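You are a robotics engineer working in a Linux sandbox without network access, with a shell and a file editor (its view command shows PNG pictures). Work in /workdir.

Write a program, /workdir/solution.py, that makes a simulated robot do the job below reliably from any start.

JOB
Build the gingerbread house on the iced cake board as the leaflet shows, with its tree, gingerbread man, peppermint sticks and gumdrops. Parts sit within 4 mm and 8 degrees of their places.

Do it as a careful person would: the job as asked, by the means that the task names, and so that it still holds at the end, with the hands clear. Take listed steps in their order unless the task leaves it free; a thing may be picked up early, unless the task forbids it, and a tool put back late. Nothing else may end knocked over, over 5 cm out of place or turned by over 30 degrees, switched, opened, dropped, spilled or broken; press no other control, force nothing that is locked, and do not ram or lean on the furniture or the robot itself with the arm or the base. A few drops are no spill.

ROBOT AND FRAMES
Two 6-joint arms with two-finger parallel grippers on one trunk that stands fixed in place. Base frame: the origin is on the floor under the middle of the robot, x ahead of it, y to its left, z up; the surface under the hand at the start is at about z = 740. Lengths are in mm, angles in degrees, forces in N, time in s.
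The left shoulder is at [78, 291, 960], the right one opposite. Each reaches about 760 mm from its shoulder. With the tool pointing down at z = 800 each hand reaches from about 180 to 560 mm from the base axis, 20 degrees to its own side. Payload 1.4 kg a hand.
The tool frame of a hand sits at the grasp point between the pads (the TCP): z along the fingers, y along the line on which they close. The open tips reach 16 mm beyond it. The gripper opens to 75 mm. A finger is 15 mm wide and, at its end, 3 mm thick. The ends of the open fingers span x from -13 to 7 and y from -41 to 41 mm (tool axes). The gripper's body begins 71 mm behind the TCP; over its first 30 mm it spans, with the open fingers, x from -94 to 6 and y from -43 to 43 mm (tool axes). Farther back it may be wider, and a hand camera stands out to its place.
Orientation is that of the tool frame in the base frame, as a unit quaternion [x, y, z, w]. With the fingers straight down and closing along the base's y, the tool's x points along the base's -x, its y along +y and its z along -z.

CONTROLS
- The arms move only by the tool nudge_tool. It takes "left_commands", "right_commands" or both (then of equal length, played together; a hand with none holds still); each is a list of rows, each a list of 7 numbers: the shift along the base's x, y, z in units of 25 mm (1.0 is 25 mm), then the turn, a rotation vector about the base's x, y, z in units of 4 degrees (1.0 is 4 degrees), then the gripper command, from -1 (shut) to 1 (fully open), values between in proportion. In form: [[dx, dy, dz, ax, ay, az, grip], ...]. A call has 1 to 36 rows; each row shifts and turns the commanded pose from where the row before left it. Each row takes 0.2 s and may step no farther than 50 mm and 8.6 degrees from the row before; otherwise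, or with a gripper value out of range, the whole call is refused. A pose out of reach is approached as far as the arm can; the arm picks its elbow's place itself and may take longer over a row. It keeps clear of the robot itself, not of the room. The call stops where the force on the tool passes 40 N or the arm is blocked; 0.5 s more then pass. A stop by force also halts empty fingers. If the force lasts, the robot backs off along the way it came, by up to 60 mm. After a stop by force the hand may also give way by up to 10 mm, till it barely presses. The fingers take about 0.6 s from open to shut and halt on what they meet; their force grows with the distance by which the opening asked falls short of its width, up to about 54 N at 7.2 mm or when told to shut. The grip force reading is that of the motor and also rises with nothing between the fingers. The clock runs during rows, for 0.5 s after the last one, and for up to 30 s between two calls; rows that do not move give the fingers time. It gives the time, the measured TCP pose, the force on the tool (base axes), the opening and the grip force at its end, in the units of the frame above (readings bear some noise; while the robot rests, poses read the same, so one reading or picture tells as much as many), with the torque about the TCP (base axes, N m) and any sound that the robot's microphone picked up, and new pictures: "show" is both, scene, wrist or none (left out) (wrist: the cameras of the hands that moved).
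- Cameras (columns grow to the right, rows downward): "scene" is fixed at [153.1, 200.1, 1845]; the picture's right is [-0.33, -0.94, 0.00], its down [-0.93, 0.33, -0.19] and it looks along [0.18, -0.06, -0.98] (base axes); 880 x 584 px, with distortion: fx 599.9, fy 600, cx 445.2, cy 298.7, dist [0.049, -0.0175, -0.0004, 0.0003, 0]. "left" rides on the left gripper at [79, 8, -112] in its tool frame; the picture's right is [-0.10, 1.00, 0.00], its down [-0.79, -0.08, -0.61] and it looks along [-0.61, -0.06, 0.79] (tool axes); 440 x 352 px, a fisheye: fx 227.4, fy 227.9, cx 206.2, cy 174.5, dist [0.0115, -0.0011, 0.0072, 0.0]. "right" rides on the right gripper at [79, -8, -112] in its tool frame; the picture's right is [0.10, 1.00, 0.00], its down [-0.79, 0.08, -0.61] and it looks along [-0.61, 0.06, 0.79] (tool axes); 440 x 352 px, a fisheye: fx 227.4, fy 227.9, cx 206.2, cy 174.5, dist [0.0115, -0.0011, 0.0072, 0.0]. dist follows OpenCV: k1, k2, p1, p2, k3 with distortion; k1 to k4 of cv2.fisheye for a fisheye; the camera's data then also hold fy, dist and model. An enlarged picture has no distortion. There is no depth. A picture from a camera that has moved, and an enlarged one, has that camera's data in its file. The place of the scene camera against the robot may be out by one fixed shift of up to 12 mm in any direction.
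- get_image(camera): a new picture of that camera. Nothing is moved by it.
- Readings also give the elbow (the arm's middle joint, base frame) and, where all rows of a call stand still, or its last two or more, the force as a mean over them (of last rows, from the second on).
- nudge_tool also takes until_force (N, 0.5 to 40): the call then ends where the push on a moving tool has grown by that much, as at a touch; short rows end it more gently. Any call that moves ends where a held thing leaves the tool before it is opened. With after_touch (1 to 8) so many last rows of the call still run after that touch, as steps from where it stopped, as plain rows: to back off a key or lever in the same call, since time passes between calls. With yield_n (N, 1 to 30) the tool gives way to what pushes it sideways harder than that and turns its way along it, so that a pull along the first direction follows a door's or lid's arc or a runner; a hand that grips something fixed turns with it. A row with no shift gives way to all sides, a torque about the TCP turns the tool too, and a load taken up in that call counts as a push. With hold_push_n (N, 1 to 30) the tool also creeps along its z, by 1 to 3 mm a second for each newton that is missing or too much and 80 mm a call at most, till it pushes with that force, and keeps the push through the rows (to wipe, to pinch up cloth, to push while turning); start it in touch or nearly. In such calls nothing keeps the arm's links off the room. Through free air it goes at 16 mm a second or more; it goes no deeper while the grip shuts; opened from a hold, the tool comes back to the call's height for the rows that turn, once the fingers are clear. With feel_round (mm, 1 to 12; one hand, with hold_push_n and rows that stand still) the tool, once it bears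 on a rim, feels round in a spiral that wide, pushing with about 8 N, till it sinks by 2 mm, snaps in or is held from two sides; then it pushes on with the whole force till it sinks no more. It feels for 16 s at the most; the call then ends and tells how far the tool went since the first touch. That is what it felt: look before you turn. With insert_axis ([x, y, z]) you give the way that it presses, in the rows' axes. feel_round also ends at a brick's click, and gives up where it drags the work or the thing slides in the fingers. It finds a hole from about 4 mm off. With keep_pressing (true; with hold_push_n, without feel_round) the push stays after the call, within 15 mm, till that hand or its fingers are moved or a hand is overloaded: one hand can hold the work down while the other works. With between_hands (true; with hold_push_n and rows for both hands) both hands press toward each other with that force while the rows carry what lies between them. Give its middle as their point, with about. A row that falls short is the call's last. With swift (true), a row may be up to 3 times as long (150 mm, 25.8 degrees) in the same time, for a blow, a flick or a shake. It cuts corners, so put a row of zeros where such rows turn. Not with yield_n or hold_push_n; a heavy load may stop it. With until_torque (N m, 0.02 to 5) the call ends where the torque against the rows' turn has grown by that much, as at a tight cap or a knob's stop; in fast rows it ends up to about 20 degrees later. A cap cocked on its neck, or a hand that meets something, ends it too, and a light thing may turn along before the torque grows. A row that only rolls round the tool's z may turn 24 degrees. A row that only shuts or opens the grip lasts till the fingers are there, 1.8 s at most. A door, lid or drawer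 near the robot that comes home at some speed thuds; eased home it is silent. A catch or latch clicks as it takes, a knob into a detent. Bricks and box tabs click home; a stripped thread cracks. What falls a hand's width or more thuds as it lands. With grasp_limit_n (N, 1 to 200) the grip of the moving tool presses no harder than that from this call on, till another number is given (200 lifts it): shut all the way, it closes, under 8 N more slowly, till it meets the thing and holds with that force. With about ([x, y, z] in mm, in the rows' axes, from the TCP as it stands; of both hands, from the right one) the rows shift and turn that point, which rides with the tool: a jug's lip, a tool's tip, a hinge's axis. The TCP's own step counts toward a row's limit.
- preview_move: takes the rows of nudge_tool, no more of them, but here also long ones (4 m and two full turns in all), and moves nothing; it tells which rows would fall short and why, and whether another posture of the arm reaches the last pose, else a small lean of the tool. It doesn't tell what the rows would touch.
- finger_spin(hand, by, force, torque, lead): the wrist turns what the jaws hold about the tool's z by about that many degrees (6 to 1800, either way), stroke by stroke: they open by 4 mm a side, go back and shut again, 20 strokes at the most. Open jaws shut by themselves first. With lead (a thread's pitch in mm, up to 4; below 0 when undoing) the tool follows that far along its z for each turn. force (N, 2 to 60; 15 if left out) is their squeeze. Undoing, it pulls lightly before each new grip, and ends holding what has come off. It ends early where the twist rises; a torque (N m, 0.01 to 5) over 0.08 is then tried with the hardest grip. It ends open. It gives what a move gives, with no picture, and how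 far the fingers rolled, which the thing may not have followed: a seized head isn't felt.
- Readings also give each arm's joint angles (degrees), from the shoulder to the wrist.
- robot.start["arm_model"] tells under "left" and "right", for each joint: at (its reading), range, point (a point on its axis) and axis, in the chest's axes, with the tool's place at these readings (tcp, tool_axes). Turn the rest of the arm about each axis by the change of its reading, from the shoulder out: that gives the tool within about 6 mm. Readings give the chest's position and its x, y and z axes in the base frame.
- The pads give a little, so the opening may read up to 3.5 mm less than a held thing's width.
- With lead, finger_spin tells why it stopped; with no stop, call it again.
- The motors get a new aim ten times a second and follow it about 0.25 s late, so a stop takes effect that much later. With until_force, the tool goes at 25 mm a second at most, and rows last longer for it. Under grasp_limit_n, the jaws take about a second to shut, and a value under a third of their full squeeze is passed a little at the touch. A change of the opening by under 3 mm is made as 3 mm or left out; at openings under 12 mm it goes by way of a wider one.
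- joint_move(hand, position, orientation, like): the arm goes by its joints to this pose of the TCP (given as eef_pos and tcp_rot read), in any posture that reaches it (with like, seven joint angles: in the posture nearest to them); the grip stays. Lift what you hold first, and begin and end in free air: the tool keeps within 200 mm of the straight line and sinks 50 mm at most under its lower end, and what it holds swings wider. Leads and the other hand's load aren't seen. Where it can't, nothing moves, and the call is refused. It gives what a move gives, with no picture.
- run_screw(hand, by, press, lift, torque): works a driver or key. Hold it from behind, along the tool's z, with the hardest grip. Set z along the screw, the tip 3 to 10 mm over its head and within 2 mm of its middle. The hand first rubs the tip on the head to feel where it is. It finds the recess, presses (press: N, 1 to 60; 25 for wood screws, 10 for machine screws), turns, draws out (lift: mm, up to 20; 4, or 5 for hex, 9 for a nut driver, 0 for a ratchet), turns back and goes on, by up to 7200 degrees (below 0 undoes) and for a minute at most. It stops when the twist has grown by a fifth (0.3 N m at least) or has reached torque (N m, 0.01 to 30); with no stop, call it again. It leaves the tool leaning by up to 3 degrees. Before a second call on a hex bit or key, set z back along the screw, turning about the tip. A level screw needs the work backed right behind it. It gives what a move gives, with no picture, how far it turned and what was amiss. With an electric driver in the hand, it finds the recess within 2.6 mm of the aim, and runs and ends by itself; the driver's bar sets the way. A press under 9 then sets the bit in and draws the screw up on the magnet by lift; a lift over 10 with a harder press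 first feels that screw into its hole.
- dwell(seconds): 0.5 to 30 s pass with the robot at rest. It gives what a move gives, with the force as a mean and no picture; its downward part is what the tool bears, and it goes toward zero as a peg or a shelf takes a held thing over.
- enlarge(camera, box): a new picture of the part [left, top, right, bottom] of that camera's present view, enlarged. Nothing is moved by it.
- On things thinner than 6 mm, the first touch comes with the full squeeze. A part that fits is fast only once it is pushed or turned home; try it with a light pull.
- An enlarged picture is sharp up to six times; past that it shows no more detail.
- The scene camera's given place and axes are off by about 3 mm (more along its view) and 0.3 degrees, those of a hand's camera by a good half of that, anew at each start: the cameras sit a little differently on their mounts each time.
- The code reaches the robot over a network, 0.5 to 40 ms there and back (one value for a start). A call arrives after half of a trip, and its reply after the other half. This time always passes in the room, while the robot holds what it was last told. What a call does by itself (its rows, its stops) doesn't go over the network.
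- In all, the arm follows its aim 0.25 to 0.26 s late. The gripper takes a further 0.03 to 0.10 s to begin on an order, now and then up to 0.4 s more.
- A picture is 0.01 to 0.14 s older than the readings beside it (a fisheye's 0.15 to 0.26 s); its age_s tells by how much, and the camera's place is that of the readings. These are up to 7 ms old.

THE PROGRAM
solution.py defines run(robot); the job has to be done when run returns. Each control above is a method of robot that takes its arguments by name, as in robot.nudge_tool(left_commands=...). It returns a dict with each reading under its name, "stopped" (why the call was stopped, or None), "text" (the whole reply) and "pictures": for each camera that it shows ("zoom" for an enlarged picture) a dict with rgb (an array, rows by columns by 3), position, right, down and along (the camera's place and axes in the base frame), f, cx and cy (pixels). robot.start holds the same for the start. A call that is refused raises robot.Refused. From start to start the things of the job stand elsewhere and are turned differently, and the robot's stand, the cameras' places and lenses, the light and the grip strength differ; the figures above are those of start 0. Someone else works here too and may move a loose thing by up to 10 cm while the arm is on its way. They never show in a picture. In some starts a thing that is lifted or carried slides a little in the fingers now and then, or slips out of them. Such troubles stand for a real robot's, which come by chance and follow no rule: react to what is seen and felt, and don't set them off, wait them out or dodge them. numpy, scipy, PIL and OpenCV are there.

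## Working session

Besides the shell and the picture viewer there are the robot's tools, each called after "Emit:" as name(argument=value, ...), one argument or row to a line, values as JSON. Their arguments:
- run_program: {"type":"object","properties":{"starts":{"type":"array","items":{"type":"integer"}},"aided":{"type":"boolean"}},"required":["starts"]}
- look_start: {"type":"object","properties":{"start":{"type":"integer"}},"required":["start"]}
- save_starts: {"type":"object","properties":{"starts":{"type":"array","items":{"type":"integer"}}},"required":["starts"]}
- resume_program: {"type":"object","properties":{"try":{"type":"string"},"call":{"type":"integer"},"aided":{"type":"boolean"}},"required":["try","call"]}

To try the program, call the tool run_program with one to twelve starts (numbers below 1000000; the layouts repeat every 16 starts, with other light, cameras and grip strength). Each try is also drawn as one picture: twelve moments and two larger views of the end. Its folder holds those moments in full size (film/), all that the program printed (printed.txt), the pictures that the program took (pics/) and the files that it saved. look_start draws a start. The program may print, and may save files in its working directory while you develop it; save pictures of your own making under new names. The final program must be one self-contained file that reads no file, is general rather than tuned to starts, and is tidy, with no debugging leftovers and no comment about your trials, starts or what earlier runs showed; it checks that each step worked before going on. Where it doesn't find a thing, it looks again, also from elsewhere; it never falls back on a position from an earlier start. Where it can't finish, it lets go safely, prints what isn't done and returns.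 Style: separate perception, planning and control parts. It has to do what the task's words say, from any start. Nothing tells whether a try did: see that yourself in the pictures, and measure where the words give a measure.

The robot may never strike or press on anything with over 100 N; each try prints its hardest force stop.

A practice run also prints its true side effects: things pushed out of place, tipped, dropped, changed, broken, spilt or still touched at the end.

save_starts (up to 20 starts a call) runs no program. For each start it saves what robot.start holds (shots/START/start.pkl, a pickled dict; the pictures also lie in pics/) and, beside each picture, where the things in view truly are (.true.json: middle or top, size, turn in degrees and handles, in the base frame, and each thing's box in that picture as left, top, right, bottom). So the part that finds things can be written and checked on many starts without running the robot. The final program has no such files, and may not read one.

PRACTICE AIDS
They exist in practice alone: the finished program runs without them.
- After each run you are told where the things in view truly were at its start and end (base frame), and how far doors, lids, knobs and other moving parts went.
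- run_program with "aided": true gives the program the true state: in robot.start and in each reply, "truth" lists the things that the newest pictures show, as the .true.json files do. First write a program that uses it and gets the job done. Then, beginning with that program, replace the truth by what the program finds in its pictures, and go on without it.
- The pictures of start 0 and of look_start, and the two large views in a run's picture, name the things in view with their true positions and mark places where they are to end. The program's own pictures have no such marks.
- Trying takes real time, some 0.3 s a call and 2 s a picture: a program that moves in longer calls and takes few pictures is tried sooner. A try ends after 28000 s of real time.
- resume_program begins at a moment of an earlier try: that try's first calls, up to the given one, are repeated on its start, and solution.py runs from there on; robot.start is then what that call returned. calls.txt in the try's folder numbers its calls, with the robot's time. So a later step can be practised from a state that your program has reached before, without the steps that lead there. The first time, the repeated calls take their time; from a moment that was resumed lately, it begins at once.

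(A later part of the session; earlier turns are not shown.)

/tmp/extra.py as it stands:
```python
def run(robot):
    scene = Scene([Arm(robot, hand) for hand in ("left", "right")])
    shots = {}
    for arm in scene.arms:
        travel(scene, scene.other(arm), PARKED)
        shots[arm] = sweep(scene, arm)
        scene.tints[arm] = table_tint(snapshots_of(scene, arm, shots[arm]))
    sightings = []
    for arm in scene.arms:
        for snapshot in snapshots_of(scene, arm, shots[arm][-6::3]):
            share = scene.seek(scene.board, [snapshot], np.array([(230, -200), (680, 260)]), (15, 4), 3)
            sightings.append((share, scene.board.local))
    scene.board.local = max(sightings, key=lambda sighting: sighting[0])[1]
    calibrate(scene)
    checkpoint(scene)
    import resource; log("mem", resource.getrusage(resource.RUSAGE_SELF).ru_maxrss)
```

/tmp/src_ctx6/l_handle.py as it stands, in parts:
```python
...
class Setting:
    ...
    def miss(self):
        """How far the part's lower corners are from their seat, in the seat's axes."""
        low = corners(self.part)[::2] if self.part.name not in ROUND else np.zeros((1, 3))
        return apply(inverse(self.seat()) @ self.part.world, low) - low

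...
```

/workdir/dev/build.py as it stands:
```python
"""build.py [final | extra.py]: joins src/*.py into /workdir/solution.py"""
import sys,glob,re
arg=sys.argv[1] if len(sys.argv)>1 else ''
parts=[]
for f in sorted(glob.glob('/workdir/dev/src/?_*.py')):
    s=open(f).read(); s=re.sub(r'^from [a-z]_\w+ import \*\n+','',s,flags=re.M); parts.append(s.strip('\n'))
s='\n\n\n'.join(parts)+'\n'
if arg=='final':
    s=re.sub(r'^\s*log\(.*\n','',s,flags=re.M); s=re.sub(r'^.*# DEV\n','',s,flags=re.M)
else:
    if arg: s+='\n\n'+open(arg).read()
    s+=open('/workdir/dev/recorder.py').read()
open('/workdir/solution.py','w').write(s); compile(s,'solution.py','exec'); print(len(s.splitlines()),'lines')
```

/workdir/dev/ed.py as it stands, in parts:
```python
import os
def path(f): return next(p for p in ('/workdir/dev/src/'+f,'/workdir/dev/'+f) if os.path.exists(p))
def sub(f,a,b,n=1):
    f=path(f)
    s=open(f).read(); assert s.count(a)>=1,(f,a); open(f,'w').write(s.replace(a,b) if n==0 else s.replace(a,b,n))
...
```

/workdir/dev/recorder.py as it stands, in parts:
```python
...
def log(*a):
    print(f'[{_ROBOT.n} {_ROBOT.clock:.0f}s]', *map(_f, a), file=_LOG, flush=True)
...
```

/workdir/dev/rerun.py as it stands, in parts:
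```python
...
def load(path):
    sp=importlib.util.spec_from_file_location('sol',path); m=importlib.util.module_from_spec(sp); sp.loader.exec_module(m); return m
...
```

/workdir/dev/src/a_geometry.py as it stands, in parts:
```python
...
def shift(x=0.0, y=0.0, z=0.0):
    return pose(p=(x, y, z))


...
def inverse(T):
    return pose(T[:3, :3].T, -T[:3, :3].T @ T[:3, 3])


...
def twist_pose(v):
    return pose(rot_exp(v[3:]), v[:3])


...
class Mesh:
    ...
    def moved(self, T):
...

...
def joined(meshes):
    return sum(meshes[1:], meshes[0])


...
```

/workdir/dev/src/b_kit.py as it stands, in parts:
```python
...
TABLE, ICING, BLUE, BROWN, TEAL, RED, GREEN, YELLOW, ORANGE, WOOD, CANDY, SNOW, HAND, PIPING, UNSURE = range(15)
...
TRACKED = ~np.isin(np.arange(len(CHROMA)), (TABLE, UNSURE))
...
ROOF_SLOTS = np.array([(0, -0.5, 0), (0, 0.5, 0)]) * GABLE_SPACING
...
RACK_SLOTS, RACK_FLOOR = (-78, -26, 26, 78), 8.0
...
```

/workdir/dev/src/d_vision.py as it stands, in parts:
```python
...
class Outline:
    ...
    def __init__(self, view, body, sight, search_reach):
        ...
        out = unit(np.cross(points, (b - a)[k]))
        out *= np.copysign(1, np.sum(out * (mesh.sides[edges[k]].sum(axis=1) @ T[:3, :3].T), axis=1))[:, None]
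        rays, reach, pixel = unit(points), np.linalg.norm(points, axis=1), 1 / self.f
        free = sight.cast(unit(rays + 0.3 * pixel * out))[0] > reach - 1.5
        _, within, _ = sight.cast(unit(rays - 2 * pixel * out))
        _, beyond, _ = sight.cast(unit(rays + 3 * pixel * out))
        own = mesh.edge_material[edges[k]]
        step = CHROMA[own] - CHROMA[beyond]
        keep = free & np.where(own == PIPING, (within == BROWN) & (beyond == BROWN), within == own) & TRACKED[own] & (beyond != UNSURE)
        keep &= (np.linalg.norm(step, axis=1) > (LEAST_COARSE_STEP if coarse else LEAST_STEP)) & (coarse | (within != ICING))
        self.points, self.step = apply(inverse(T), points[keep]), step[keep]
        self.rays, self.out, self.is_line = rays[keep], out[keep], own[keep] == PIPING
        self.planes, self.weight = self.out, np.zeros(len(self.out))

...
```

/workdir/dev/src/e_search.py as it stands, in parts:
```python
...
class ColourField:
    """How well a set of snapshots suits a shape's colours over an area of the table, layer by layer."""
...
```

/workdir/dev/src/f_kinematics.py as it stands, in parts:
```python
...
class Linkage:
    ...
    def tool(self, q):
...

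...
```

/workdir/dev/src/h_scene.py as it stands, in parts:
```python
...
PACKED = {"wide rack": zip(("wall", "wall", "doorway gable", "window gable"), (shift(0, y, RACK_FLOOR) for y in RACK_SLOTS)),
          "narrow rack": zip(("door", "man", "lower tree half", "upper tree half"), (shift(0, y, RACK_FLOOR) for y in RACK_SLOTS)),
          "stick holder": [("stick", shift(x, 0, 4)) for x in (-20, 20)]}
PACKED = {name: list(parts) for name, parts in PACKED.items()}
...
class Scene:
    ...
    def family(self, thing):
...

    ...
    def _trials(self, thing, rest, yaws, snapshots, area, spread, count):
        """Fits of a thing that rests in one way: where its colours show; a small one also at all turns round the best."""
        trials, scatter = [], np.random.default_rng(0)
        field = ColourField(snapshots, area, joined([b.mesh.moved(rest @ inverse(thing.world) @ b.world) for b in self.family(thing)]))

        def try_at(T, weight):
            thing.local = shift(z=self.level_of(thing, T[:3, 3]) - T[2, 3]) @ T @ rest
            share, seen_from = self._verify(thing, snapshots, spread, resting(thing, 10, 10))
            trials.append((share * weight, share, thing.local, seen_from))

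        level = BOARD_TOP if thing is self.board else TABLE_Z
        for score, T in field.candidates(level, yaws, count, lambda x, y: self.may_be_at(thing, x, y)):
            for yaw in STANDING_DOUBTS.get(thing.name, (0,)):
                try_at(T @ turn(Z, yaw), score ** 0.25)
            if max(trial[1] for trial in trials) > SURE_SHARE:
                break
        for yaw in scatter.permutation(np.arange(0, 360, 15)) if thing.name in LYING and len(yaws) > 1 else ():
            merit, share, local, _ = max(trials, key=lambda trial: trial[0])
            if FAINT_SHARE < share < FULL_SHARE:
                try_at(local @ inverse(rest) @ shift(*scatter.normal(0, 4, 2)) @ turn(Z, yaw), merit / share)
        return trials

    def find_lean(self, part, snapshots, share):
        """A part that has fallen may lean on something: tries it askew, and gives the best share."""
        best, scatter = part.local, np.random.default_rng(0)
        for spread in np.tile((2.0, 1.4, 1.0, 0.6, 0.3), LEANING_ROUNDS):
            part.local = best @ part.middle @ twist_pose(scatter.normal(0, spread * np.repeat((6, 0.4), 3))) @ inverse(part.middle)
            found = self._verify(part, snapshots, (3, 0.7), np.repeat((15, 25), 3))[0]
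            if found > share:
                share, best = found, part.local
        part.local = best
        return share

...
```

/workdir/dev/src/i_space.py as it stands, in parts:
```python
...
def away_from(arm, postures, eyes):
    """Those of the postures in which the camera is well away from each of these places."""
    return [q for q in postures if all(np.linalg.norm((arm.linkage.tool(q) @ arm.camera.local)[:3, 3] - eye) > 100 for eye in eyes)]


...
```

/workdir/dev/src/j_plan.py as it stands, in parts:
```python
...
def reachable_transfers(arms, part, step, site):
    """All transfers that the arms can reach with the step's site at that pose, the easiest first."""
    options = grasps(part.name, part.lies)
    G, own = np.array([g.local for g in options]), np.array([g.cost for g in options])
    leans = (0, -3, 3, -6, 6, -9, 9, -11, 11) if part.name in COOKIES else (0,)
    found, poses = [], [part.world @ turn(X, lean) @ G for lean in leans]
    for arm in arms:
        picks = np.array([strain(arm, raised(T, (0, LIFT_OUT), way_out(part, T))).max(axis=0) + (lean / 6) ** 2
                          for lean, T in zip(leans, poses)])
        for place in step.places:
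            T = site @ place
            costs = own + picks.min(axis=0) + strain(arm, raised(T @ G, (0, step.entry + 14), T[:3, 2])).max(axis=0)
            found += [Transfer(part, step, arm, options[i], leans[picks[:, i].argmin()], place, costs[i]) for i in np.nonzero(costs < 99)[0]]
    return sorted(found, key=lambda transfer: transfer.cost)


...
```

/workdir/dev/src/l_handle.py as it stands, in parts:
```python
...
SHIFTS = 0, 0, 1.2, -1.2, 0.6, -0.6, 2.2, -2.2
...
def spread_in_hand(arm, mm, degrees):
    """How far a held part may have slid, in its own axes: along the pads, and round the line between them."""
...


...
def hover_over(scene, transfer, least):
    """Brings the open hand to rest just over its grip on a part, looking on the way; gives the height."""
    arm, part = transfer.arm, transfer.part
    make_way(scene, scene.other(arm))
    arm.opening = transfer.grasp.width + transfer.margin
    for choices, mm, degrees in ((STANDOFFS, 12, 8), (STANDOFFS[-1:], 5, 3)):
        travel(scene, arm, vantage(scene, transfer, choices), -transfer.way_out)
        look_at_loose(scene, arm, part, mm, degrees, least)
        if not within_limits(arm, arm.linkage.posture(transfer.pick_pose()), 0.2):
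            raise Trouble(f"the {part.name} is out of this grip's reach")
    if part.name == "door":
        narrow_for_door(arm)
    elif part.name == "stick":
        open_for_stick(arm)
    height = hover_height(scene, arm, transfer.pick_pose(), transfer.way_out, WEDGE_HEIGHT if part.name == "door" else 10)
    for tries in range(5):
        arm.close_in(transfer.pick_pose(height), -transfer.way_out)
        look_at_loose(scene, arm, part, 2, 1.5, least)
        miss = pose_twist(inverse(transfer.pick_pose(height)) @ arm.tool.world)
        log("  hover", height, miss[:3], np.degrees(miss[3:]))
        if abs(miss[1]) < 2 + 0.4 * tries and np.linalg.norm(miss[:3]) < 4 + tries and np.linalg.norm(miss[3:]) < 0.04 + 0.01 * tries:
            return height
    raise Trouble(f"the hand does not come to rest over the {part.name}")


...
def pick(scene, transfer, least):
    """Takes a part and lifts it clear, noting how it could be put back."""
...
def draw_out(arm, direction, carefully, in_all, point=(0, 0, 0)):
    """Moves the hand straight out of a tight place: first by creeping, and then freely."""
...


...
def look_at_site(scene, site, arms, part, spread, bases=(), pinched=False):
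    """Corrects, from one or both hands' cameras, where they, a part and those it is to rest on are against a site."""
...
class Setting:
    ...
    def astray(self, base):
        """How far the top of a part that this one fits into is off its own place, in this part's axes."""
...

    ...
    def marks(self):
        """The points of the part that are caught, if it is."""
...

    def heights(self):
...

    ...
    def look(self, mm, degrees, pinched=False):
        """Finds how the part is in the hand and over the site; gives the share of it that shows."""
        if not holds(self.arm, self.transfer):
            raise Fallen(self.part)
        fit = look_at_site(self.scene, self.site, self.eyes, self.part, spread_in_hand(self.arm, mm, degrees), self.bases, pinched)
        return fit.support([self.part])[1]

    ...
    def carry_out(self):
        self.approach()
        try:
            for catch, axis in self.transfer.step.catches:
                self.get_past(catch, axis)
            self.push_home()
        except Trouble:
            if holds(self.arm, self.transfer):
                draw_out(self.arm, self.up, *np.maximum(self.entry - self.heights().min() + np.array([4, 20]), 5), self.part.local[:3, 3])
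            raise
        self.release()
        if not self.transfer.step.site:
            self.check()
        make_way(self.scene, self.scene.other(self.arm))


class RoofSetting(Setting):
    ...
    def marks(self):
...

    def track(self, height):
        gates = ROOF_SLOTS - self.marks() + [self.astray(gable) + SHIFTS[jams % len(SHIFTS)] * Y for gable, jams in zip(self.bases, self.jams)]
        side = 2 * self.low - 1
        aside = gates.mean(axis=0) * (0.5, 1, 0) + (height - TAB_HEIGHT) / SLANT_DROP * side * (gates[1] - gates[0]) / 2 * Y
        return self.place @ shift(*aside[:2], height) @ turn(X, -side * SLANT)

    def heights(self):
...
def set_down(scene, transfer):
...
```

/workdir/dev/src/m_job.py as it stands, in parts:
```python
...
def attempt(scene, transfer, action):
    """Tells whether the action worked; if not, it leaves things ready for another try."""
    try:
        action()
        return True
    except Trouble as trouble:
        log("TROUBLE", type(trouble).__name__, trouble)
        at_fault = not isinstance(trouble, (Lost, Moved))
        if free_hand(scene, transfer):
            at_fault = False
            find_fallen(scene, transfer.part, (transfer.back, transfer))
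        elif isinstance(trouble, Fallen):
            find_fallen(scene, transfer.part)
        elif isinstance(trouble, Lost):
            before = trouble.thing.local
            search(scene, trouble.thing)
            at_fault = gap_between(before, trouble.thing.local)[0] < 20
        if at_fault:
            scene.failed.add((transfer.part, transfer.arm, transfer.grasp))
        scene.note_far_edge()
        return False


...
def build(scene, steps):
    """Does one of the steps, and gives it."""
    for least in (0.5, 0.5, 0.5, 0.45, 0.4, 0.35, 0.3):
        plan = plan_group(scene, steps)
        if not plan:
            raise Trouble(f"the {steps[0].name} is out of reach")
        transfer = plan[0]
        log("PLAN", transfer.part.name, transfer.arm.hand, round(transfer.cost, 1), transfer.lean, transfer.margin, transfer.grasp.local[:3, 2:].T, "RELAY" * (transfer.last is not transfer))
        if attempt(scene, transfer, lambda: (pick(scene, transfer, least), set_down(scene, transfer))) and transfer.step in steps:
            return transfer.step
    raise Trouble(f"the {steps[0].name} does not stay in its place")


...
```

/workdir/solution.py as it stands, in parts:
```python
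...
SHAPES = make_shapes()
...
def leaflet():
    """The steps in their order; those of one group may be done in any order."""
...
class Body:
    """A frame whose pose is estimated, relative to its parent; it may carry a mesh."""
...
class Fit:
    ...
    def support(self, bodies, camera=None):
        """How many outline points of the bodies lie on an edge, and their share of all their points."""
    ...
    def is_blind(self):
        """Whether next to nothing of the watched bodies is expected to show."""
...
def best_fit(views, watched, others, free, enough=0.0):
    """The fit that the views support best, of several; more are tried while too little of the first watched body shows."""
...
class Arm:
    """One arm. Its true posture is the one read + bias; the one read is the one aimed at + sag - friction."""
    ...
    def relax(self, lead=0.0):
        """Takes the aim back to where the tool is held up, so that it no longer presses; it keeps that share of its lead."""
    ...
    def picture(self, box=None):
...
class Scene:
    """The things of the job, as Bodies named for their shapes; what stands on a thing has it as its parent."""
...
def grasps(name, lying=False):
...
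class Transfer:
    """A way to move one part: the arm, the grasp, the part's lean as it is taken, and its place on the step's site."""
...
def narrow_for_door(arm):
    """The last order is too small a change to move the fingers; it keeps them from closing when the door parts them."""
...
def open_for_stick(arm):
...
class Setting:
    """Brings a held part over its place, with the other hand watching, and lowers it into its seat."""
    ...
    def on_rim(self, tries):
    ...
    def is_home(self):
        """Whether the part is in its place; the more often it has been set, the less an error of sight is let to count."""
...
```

```bash
cd /workdir/dev && cat > /tmp/e2.py <<'EOF'
import sys; sys.path.insert(0,'/workdir/dev')
from ed import *
F='l_handle.py'
sub('d_vision.py','''        keep = free & np.where(own == PIPING, (within == BROWN) & (beyond == BROWN), within == own) & TRACKED[own] & (beyond != UNSURE)''',
'''        as_expected = np.where(own == PIPING, (within == BROWN) & (beyond == BROWN), within == own)
        keep = free & as_expected & TRACKED[own] & (beyond != UNSURE)''')
sub('h_scene.py','''"upper tree half"), (shift(0, y, RACK_FLOOR) for y in RACK_SLOTS)),''','''"upper tree half"),
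                             (shift(0, y, RACK_FLOOR) for y in RACK_SLOTS)),''')
sub('h_scene.py','''        field = ColourField(snapshots, area, joined([b.mesh.moved(rest @ inverse(thing.world) @ b.world) for b in self.family(thing)]))''',
'''        meshes = [b.mesh.moved(rest @ inverse(thing.world) @ b.world) for b in self.family(thing)]
        field = ColourField(snapshots, area, joined(meshes))''')
sub('h_scene.py','''            part.local = best @ part.middle @ twist_pose(scatter.normal(0, spread * np.repeat((6, 0.4), 3))) @ inverse(part.middle)''',
'''            jolt = twist_pose(scatter.normal(0, spread * np.repeat((6, 0.4), 3)))
            part.local = best @ part.middle @ jolt @ inverse(part.middle)''')
sub('i_space.py','''    return [q for q in postures if all(np.linalg.norm((arm.linkage.tool(q) @ arm.camera.local)[:3, 3] - eye) > 100 for eye in eyes)]''',
'''    return [q for q in postures
            if all(np.linalg.norm((arm.linkage.tool(q) @ arm.camera.local)[:3, 3] - eye) > 100 for eye in eyes)]''')
sub('j_plan.py','''leans[picks[:, i].argmin()], place, costs[i]) for i in np.nonzero(costs < 99)[0]]''','''leans[picks[:, i].argmin()], place, costs[i])
                      for i in np.nonzero(costs < 99)[0]]''')
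sub(F,'''        if abs(miss[1]) < 2 + 0.4 * tries and np.linalg.norm(miss[:3]) < 4 + tries and np.linalg.norm(miss[3:]) < 0.04 + 0.01 * tries:
            return height''','''        mm, radians = np.linalg.norm(miss[:3]), np.linalg.norm(miss[3:])
        if abs(miss[1]) < 2 + 0.4 * tries and mm < 4 + tries and radians < 0.04 + 0.01 * tries:
            return height''')
sub(F,'''        fit = look_at_site(self.scene, self.site, self.eyes, self.part, spread_in_hand(self.arm, mm, degrees), self.bases, pinched)
''','''        spread = spread_in_hand(self.arm, mm, degrees)
        fit = look_at_site(self.scene, self.site, self.eyes, self.part, spread, self.bases, pinched)
''')
sub(F,'''                draw_out(self.arm, self.up, *np.maximum(self.entry - self.heights().min() + np.array([4, 20]), 5), self.part.local[:3, 3])''',
'''                depth = self.entry - self.heights().min()
                draw_out(self.arm, self.up, max(depth + 4, 5), max(depth + 20, 5), self.part.local[:3, 3])''')
sub(F,'''        gates = ROOF_SLOTS - self.marks() + [self.astray(gable) + SHIFTS[jams % len(SHIFTS)] * Y for gable, jams in zip(self.bases, self.jams)]
''','''        tabs = [self.astray(gable) + SHIFTS[jams % len(SHIFTS)] * Y for gable, jams in zip(self.bases, self.jams)]
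        gates = ROOF_SLOTS - self.marks() + tabs
''')
sub('m_job.py','''        log("TROUBLE", type(trouble).__name__, trouble)
''','''        log("TROUBLE", type(trouble).__name__, trouble)
        print(f"Setback with the {transfer.part.name}: {trouble}")
''')
sub('m_job.py','''        if attempt(scene, transfer, lambda: (pick(scene, transfer, least), set_down(scene, transfer))) and transfer.step in steps:
            return transfer.step''','''        if attempt(scene, transfer, lambda: (pick(scene, transfer, least), set_down(scene, transfer))) and transfer.step in steps:
            print(f"The {transfer.arm.hand} hand has set the {transfer.part.name}.")
            return transfer.step''')
EOF
./py /tmp/e2.py && ./py build.py final && ./py lint.py x; cat recorder.py; cat rerun.py | head -60
```

```text
2730 lines
undefined []
unused ['run']
long lines []


# ---------------- development only ----------------
import pickle as _pickle, sys as _sys, traceback as _tb, time as _time
class _Recorder:
    def __init__(s, robot):
        s._r, s.start, s.Refused, s.n = robot, robot.start, robot.Refused, 0
        s._f = open('calls.pkl', 'wb'); s._dump('start', {}, robot.start); s.clock = 0; s.base = 0; s.truth = robot.start.get('truth')
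    def _dump(s, name, args, reply):
        light = dict(reply)
        if 'pictures' in light: light['pictures'] = {k: {a: b for a, b in p.items() if a != 'rgb'} for k, p in light['pictures'].items()}
        _pickle.dump((s.n, name, args, light), s._f); s._f.flush()
    def __getattr__(s, name):
        def call(**args):
            s.n += 1
            reply = getattr(s._r, name)(**args); s._dump(name, args, reply); s.clock = reply.get('clock', s.clock)
            if reply.get('truth'):
                t = reply['truth']; t = t['things'] if isinstance(t, dict) else t; names = {x['name'] for x in t}
                old = s.truth or []; old = old['things'] if isinstance(old, dict) else old
                s.truth = t + [x for x in old if sum(y['name'] == x['name'] for y in t) < sum(y['name'] == x['name'] for y in old) and all(np.linalg.norm(np.subtract(y['centre'], x['centre'])) > 6 or y['name'] != x['name'] or ('tree' in x['name'] and abs((y['yaw'] - x['yaw'] + 90) % 180 - 90) > 45) for y in t)]
            return reply
        return call
_LOG = None; _ROBOT = None
def _f(a):
    if isinstance(a, (float, np.floating)): return f'{a:.2f}'
    if isinstance(a, np.ndarray): return '[' + ' '.join(f'{v:.1f}' for v in a.ravel()) + ']'
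    if isinstance(a, (list, tuple)): return '(' + ','.join(_f(v) for v in a) + ')'
    return str(a)
def log(*a):
    print(f'[{_ROBOT.n} {_ROBOT.clock:.0f}s]', *map(_f, a), file=_LOG, flush=True)
def degrees_of(T):
    v = pose_twist(T); v[3:] = np.degrees(v[3:]); return v
_SCENE = None
_view_init = View.__init__
def _numbered(s, picture, camera):
    _view_init(s, picture, camera); s.n = _ROBOT.n if _ROBOT else 0
View.__init__ = _numbered
def _bodies():
    return [*_SCENE.things, _SCENE.mount, *(b for a in _SCENE.arms for b in (*a.parts, a.camera))]
def show(fit, views):
    import os
    B = _bodies(); ix = lambda b: B.index(b) if b in B else None
    with open('looks.pkl', 'ab') as f:
        _pickle.dump(dict(n=_ROBOT.n, bodies=[(b.name, b.local, ix(b.parent), _SCENE.places.get(b)) for b in B], views=[(v.n, ix(v.camera)) for v in views],
                          free=[ix(b) for b in fit.free], start=fit.start, prior=np.diag(fit.prior) ** -0.5, watched=sorted({ix(o.body) for o in fit.outlines}), truth=_ROBOT.truth,
                          tints=[_SCENE.tints.get(a) for a in _SCENE.arms]), f)
    os.makedirs('fits', exist_ok=True); ims = []
    for view in views:
        im = np.clip(view.rgb[..., ::-1] * (150 / max(np.percentile(view.rgb, 80), 30)), 0, 255).astype('u1').copy()
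        for o in fit.outlines:
            if o.view is not view: continue
            px = view.pixels(apply(inverse(view.camera.world) @ o.body.world, o.points))
            for p, mi, w in zip(px, o.misses(), o.weight):
                if np.isfinite(p).all() and np.abs(p).max() < 2000:
                    cv2.circle(im, tuple(np.round(p * 16).astype(int).tolist()), 14, (0, 255, 0) if w > 0.3 and abs(mi) < 1.8 else (0, 0, 255), -1, cv2.LINE_AA, 4)
        pad = np.zeros((440, 440, 3), 'u1'); pad[:im.shape[0], :im.shape[1]] = im[:440, :440]; ims.append(pad)
    cv2.imwrite(f'fits/{_ROBOT.n:04d}.jpg', np.hstack(ims))
def true_place(part, transfer):
    if getattr(getattr(transfer, "step", None), "site", None): return None
    t = _ROBOT.truth
    if not t: return None
    t = t['things'] if isinstance(t, dict) else t
    b = [x for x in t if 'board' in x['name']]
    if b: _ROBOT.board = b[0]
    b = _ROBOT.board; B = inverse(shift(*b['centre'][:2], 750) @ turn(Z, b['yaw'])); c = apply(transfer.place, part.corners().mean(axis=0))
    key = part.name.split()[-1] if 'tree' not in part.name else 'tree'
    t = [x for x in t if key in x['name']]
    if not t: return None
    x = min(t, key=lambda x: np.linalg.norm(apply(B, x['centre']) - c))
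    return transfer.place[:3, :3].T @ (apply(B, x['centre']) - c), int((x['yaw'] - b['yaw'] + 45) % 90 - 45), x['tilt']
def true_all(scene):
    class T: pass
    out = []
    for part, place in scene.places.items():
        T.place = place; t = true_place(part, T)
        out.append(f"\n    {part.name}: {_f(t)}")
    return ''.join(out)
def _key(r):
    return np.r_[r['left_eef_pos'], r['right_eef_pos'], r['left_joint angles'], r['right_joint angles'], r['clock'] / 10]
def checkpoint(scene):
    reply = _ROBOT.dwell(seconds=0.5)
    state = dict(things=[(b.name, b.local, scene.things.index(b.parent) if b.parent in scene.things else None, scene.places.get(b)) for b in scene.things],
                 arms=[(a.aim, a.offsets, a.bias, a.sag, a.opening, a.camera.local, scene.tints[a]) for a in scene.arms], far=scene.far_edge, table=scene.table, mount=scene.mount.local,
                 start=_ROBOT.first, n=_ROBOT.n, truth=_ROBOT.truth, extra={k: v for k, v in scene.__dict__.items() if k in ('board_start',)})
    _pickle.dump(state, open(f'state_{_ROBOT.n}.pkl', 'wb')); np.save(f'state_{_ROBOT.n}.npy', _key(reply)); log('STATE', _ROBOT.n, 'cpu', _time.process_time())
_STATE = None
def _resume(robot):
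    global _STATE
    import glob
    robot.first = robot.start
    if robot.start['clock'] < 1: return
    d, f = min((np.linalg.norm(np.load(f) - _key(robot.start)), f) for f in sorted(glob.glob('/workdir/runs/*/state_*.npy'), reverse=True))
    _STATE = _pickle.load(open(f[:-3] + 'pkl', 'rb')); robot.first = _STATE['start']; robot.n = _STATE['n']; robot.truth = _STATE['truth']
    robot.now, robot.start = robot.start, robot.first
    log('resumed', f, d)
def resumed(scene):
    global _SCENE
    state, _SCENE = _STATE, scene
    if not state: return None
    scene.things = [Body(n, T, SHAPES[n]) for n, T, p, _ in state['things']]; scene.board = scene.things[0]; scene.unseen = []; scene.far_edge = state['far']
    scene.table, scene.mount.local = state['table'], state['mount']; scene.__dict__.update(state['extra'])
    for b, (n, T, p, place) in zip(scene.things, state['things']):
        b.parent = None if p is None else scene.things[p]
        if place is not None: scene.places[b] = place
    for a, s in zip(scene.arms, state['arms']):
        a.aim, a.offsets, a.bias, a.sag, a.opening, a.camera.local, scene.tints[a] = s; a._note(_ROBOT.now); a.wanted = a.read
    return scene
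_survey, _leaflet, _build = survey, leaflet, build
def survey(scene):
    if not resumed(scene): _survey(scene)
def leaflet():
    if not _SCENE: return _leaflet()
    return [[s for s in g if not any(b.name == s.name and any(np.allclose(place, p) for p in s.places) for b, place in _SCENE.places.items())] for g in _leaflet()]
def build(scene, steps):
    checkpoint(scene); return _build(scene, steps)
_run = run
def run(robot):
    global _LOG, _ROBOT
    np.set_printoptions(suppress=True, precision=2, linewidth=200)
    _ROBOT = _Recorder(robot); _LOG = open('log.txt', 'w')
    _resume(_ROBOT)
    try: _run(_ROBOT)
    except Exception:
        _tb.print_exc(file=_LOG); _LOG.flush(); print("CRASH", _tb.format_exc().splitlines()[-1])
"""offline replay of a run with its own (or the current) solution.py, from the start or from a checkpoint"""
from replay import *
import importlib.util
def load(path):
    sp=importlib.util.spec_from_file_location('sol',path); m=importlib.util.module_from_spec(sp); sp.loader.exec_module(m); return m
def setup(run,state=None,until=None,own=True):
    R=Replay(run,until); m=load(R.d+'/solution.py' if own else '/workdir/solution.py')
    os.makedirs('/tmp/rr',exist_ok=True); os.chdir('/tmp/rr')
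    if state:
        k=max(i for i in range(state+1) if R.c[i][1] in('nudge_tool','dwell'))
        st=dict(R.start); st.update({a:b for a,b in R.c[k][3].items() if a!='pictures'}); R.start=st; R.i=state-1; m.RESUME=f'{R.d}/state_{state}.pkl'
    return R,m
def go(R,m):
    try: m.run(R)
    except End: pass
    print(open('/tmp/rr/log.txt').read())
```

```bash
cd /workdir/dev && ls ../shots | head -3; cat > /tmp/smoke.py <<'EOF'
import pickle, importlib.util, glob, numpy as np
sp=importlib.util.spec_from_file_location('sol','/workdir/solution.py'); m=importlib.util.module_from_spec(sp); sp.loader.exec_module(m)
st=pickle.load(open(sorted(glob.glob('/workdir/shots/*/start.pkl'))[0],'rb'))
class R:
    start=st
    class Refused(Exception): pass
    def nudge_tool(s,**k):
        r=dict(st); r['stopped']=None; r['text']=''
        for h in('left','right'):
            if h+'_commands' in k: r[h+'_finger_gap']=(k[h+'_commands'][-1][6]+1)/2*75-1
        return r
    def get_image(s,camera): return {'pictures':{camera:st['pictures'][camera]}}
r=R(); sc=m.Scene([m.Arm(r,h) for h in('left','right')]); a=sc.arms[0]
m.narrow_for_door(a); print(a.gap); a.opening=30; m.open_for_stick(a); print(a.gap,a.opening); a.relax(1.0); a.relax()
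step=m.leaflet()[-2][0]; part=m.Body(step.name,m.shift(300,0,750),m.SHAPES[step.name]); sc.board=m.Body('board',m.shift(300,0,750),m.SHAPES['board']); sc.things=[sc.board,part]
t=m.Transfer(part,step,a,m.grasps(step.name)[0],0,step.places[0]); s=m.Setting(sc,t)
part.parent=sc.board
for d in((0,0,0),(2.6,0,4.3),(1,0,4.3)):
    part.local=step.places[0]@m.shift(*d); print(d,s.on_rim(0),s.is_home())
f=m.best_fit([a.picture()],[part],[],{a.tool:m.HAND_SPREAD}); print(f.is_blind(),f.support([part]))
EOF
./py /tmp/smoke.py && cp -r src bak/src_ctx19 && ./py build.py
```

```text
0
1
10
29.1
29.6 30.6
(0, 0, 0) False True
(2.6, 0, 4.3) True False
(1, 0, 4.3) False False
False (0, 0.0)
2903 lines
```

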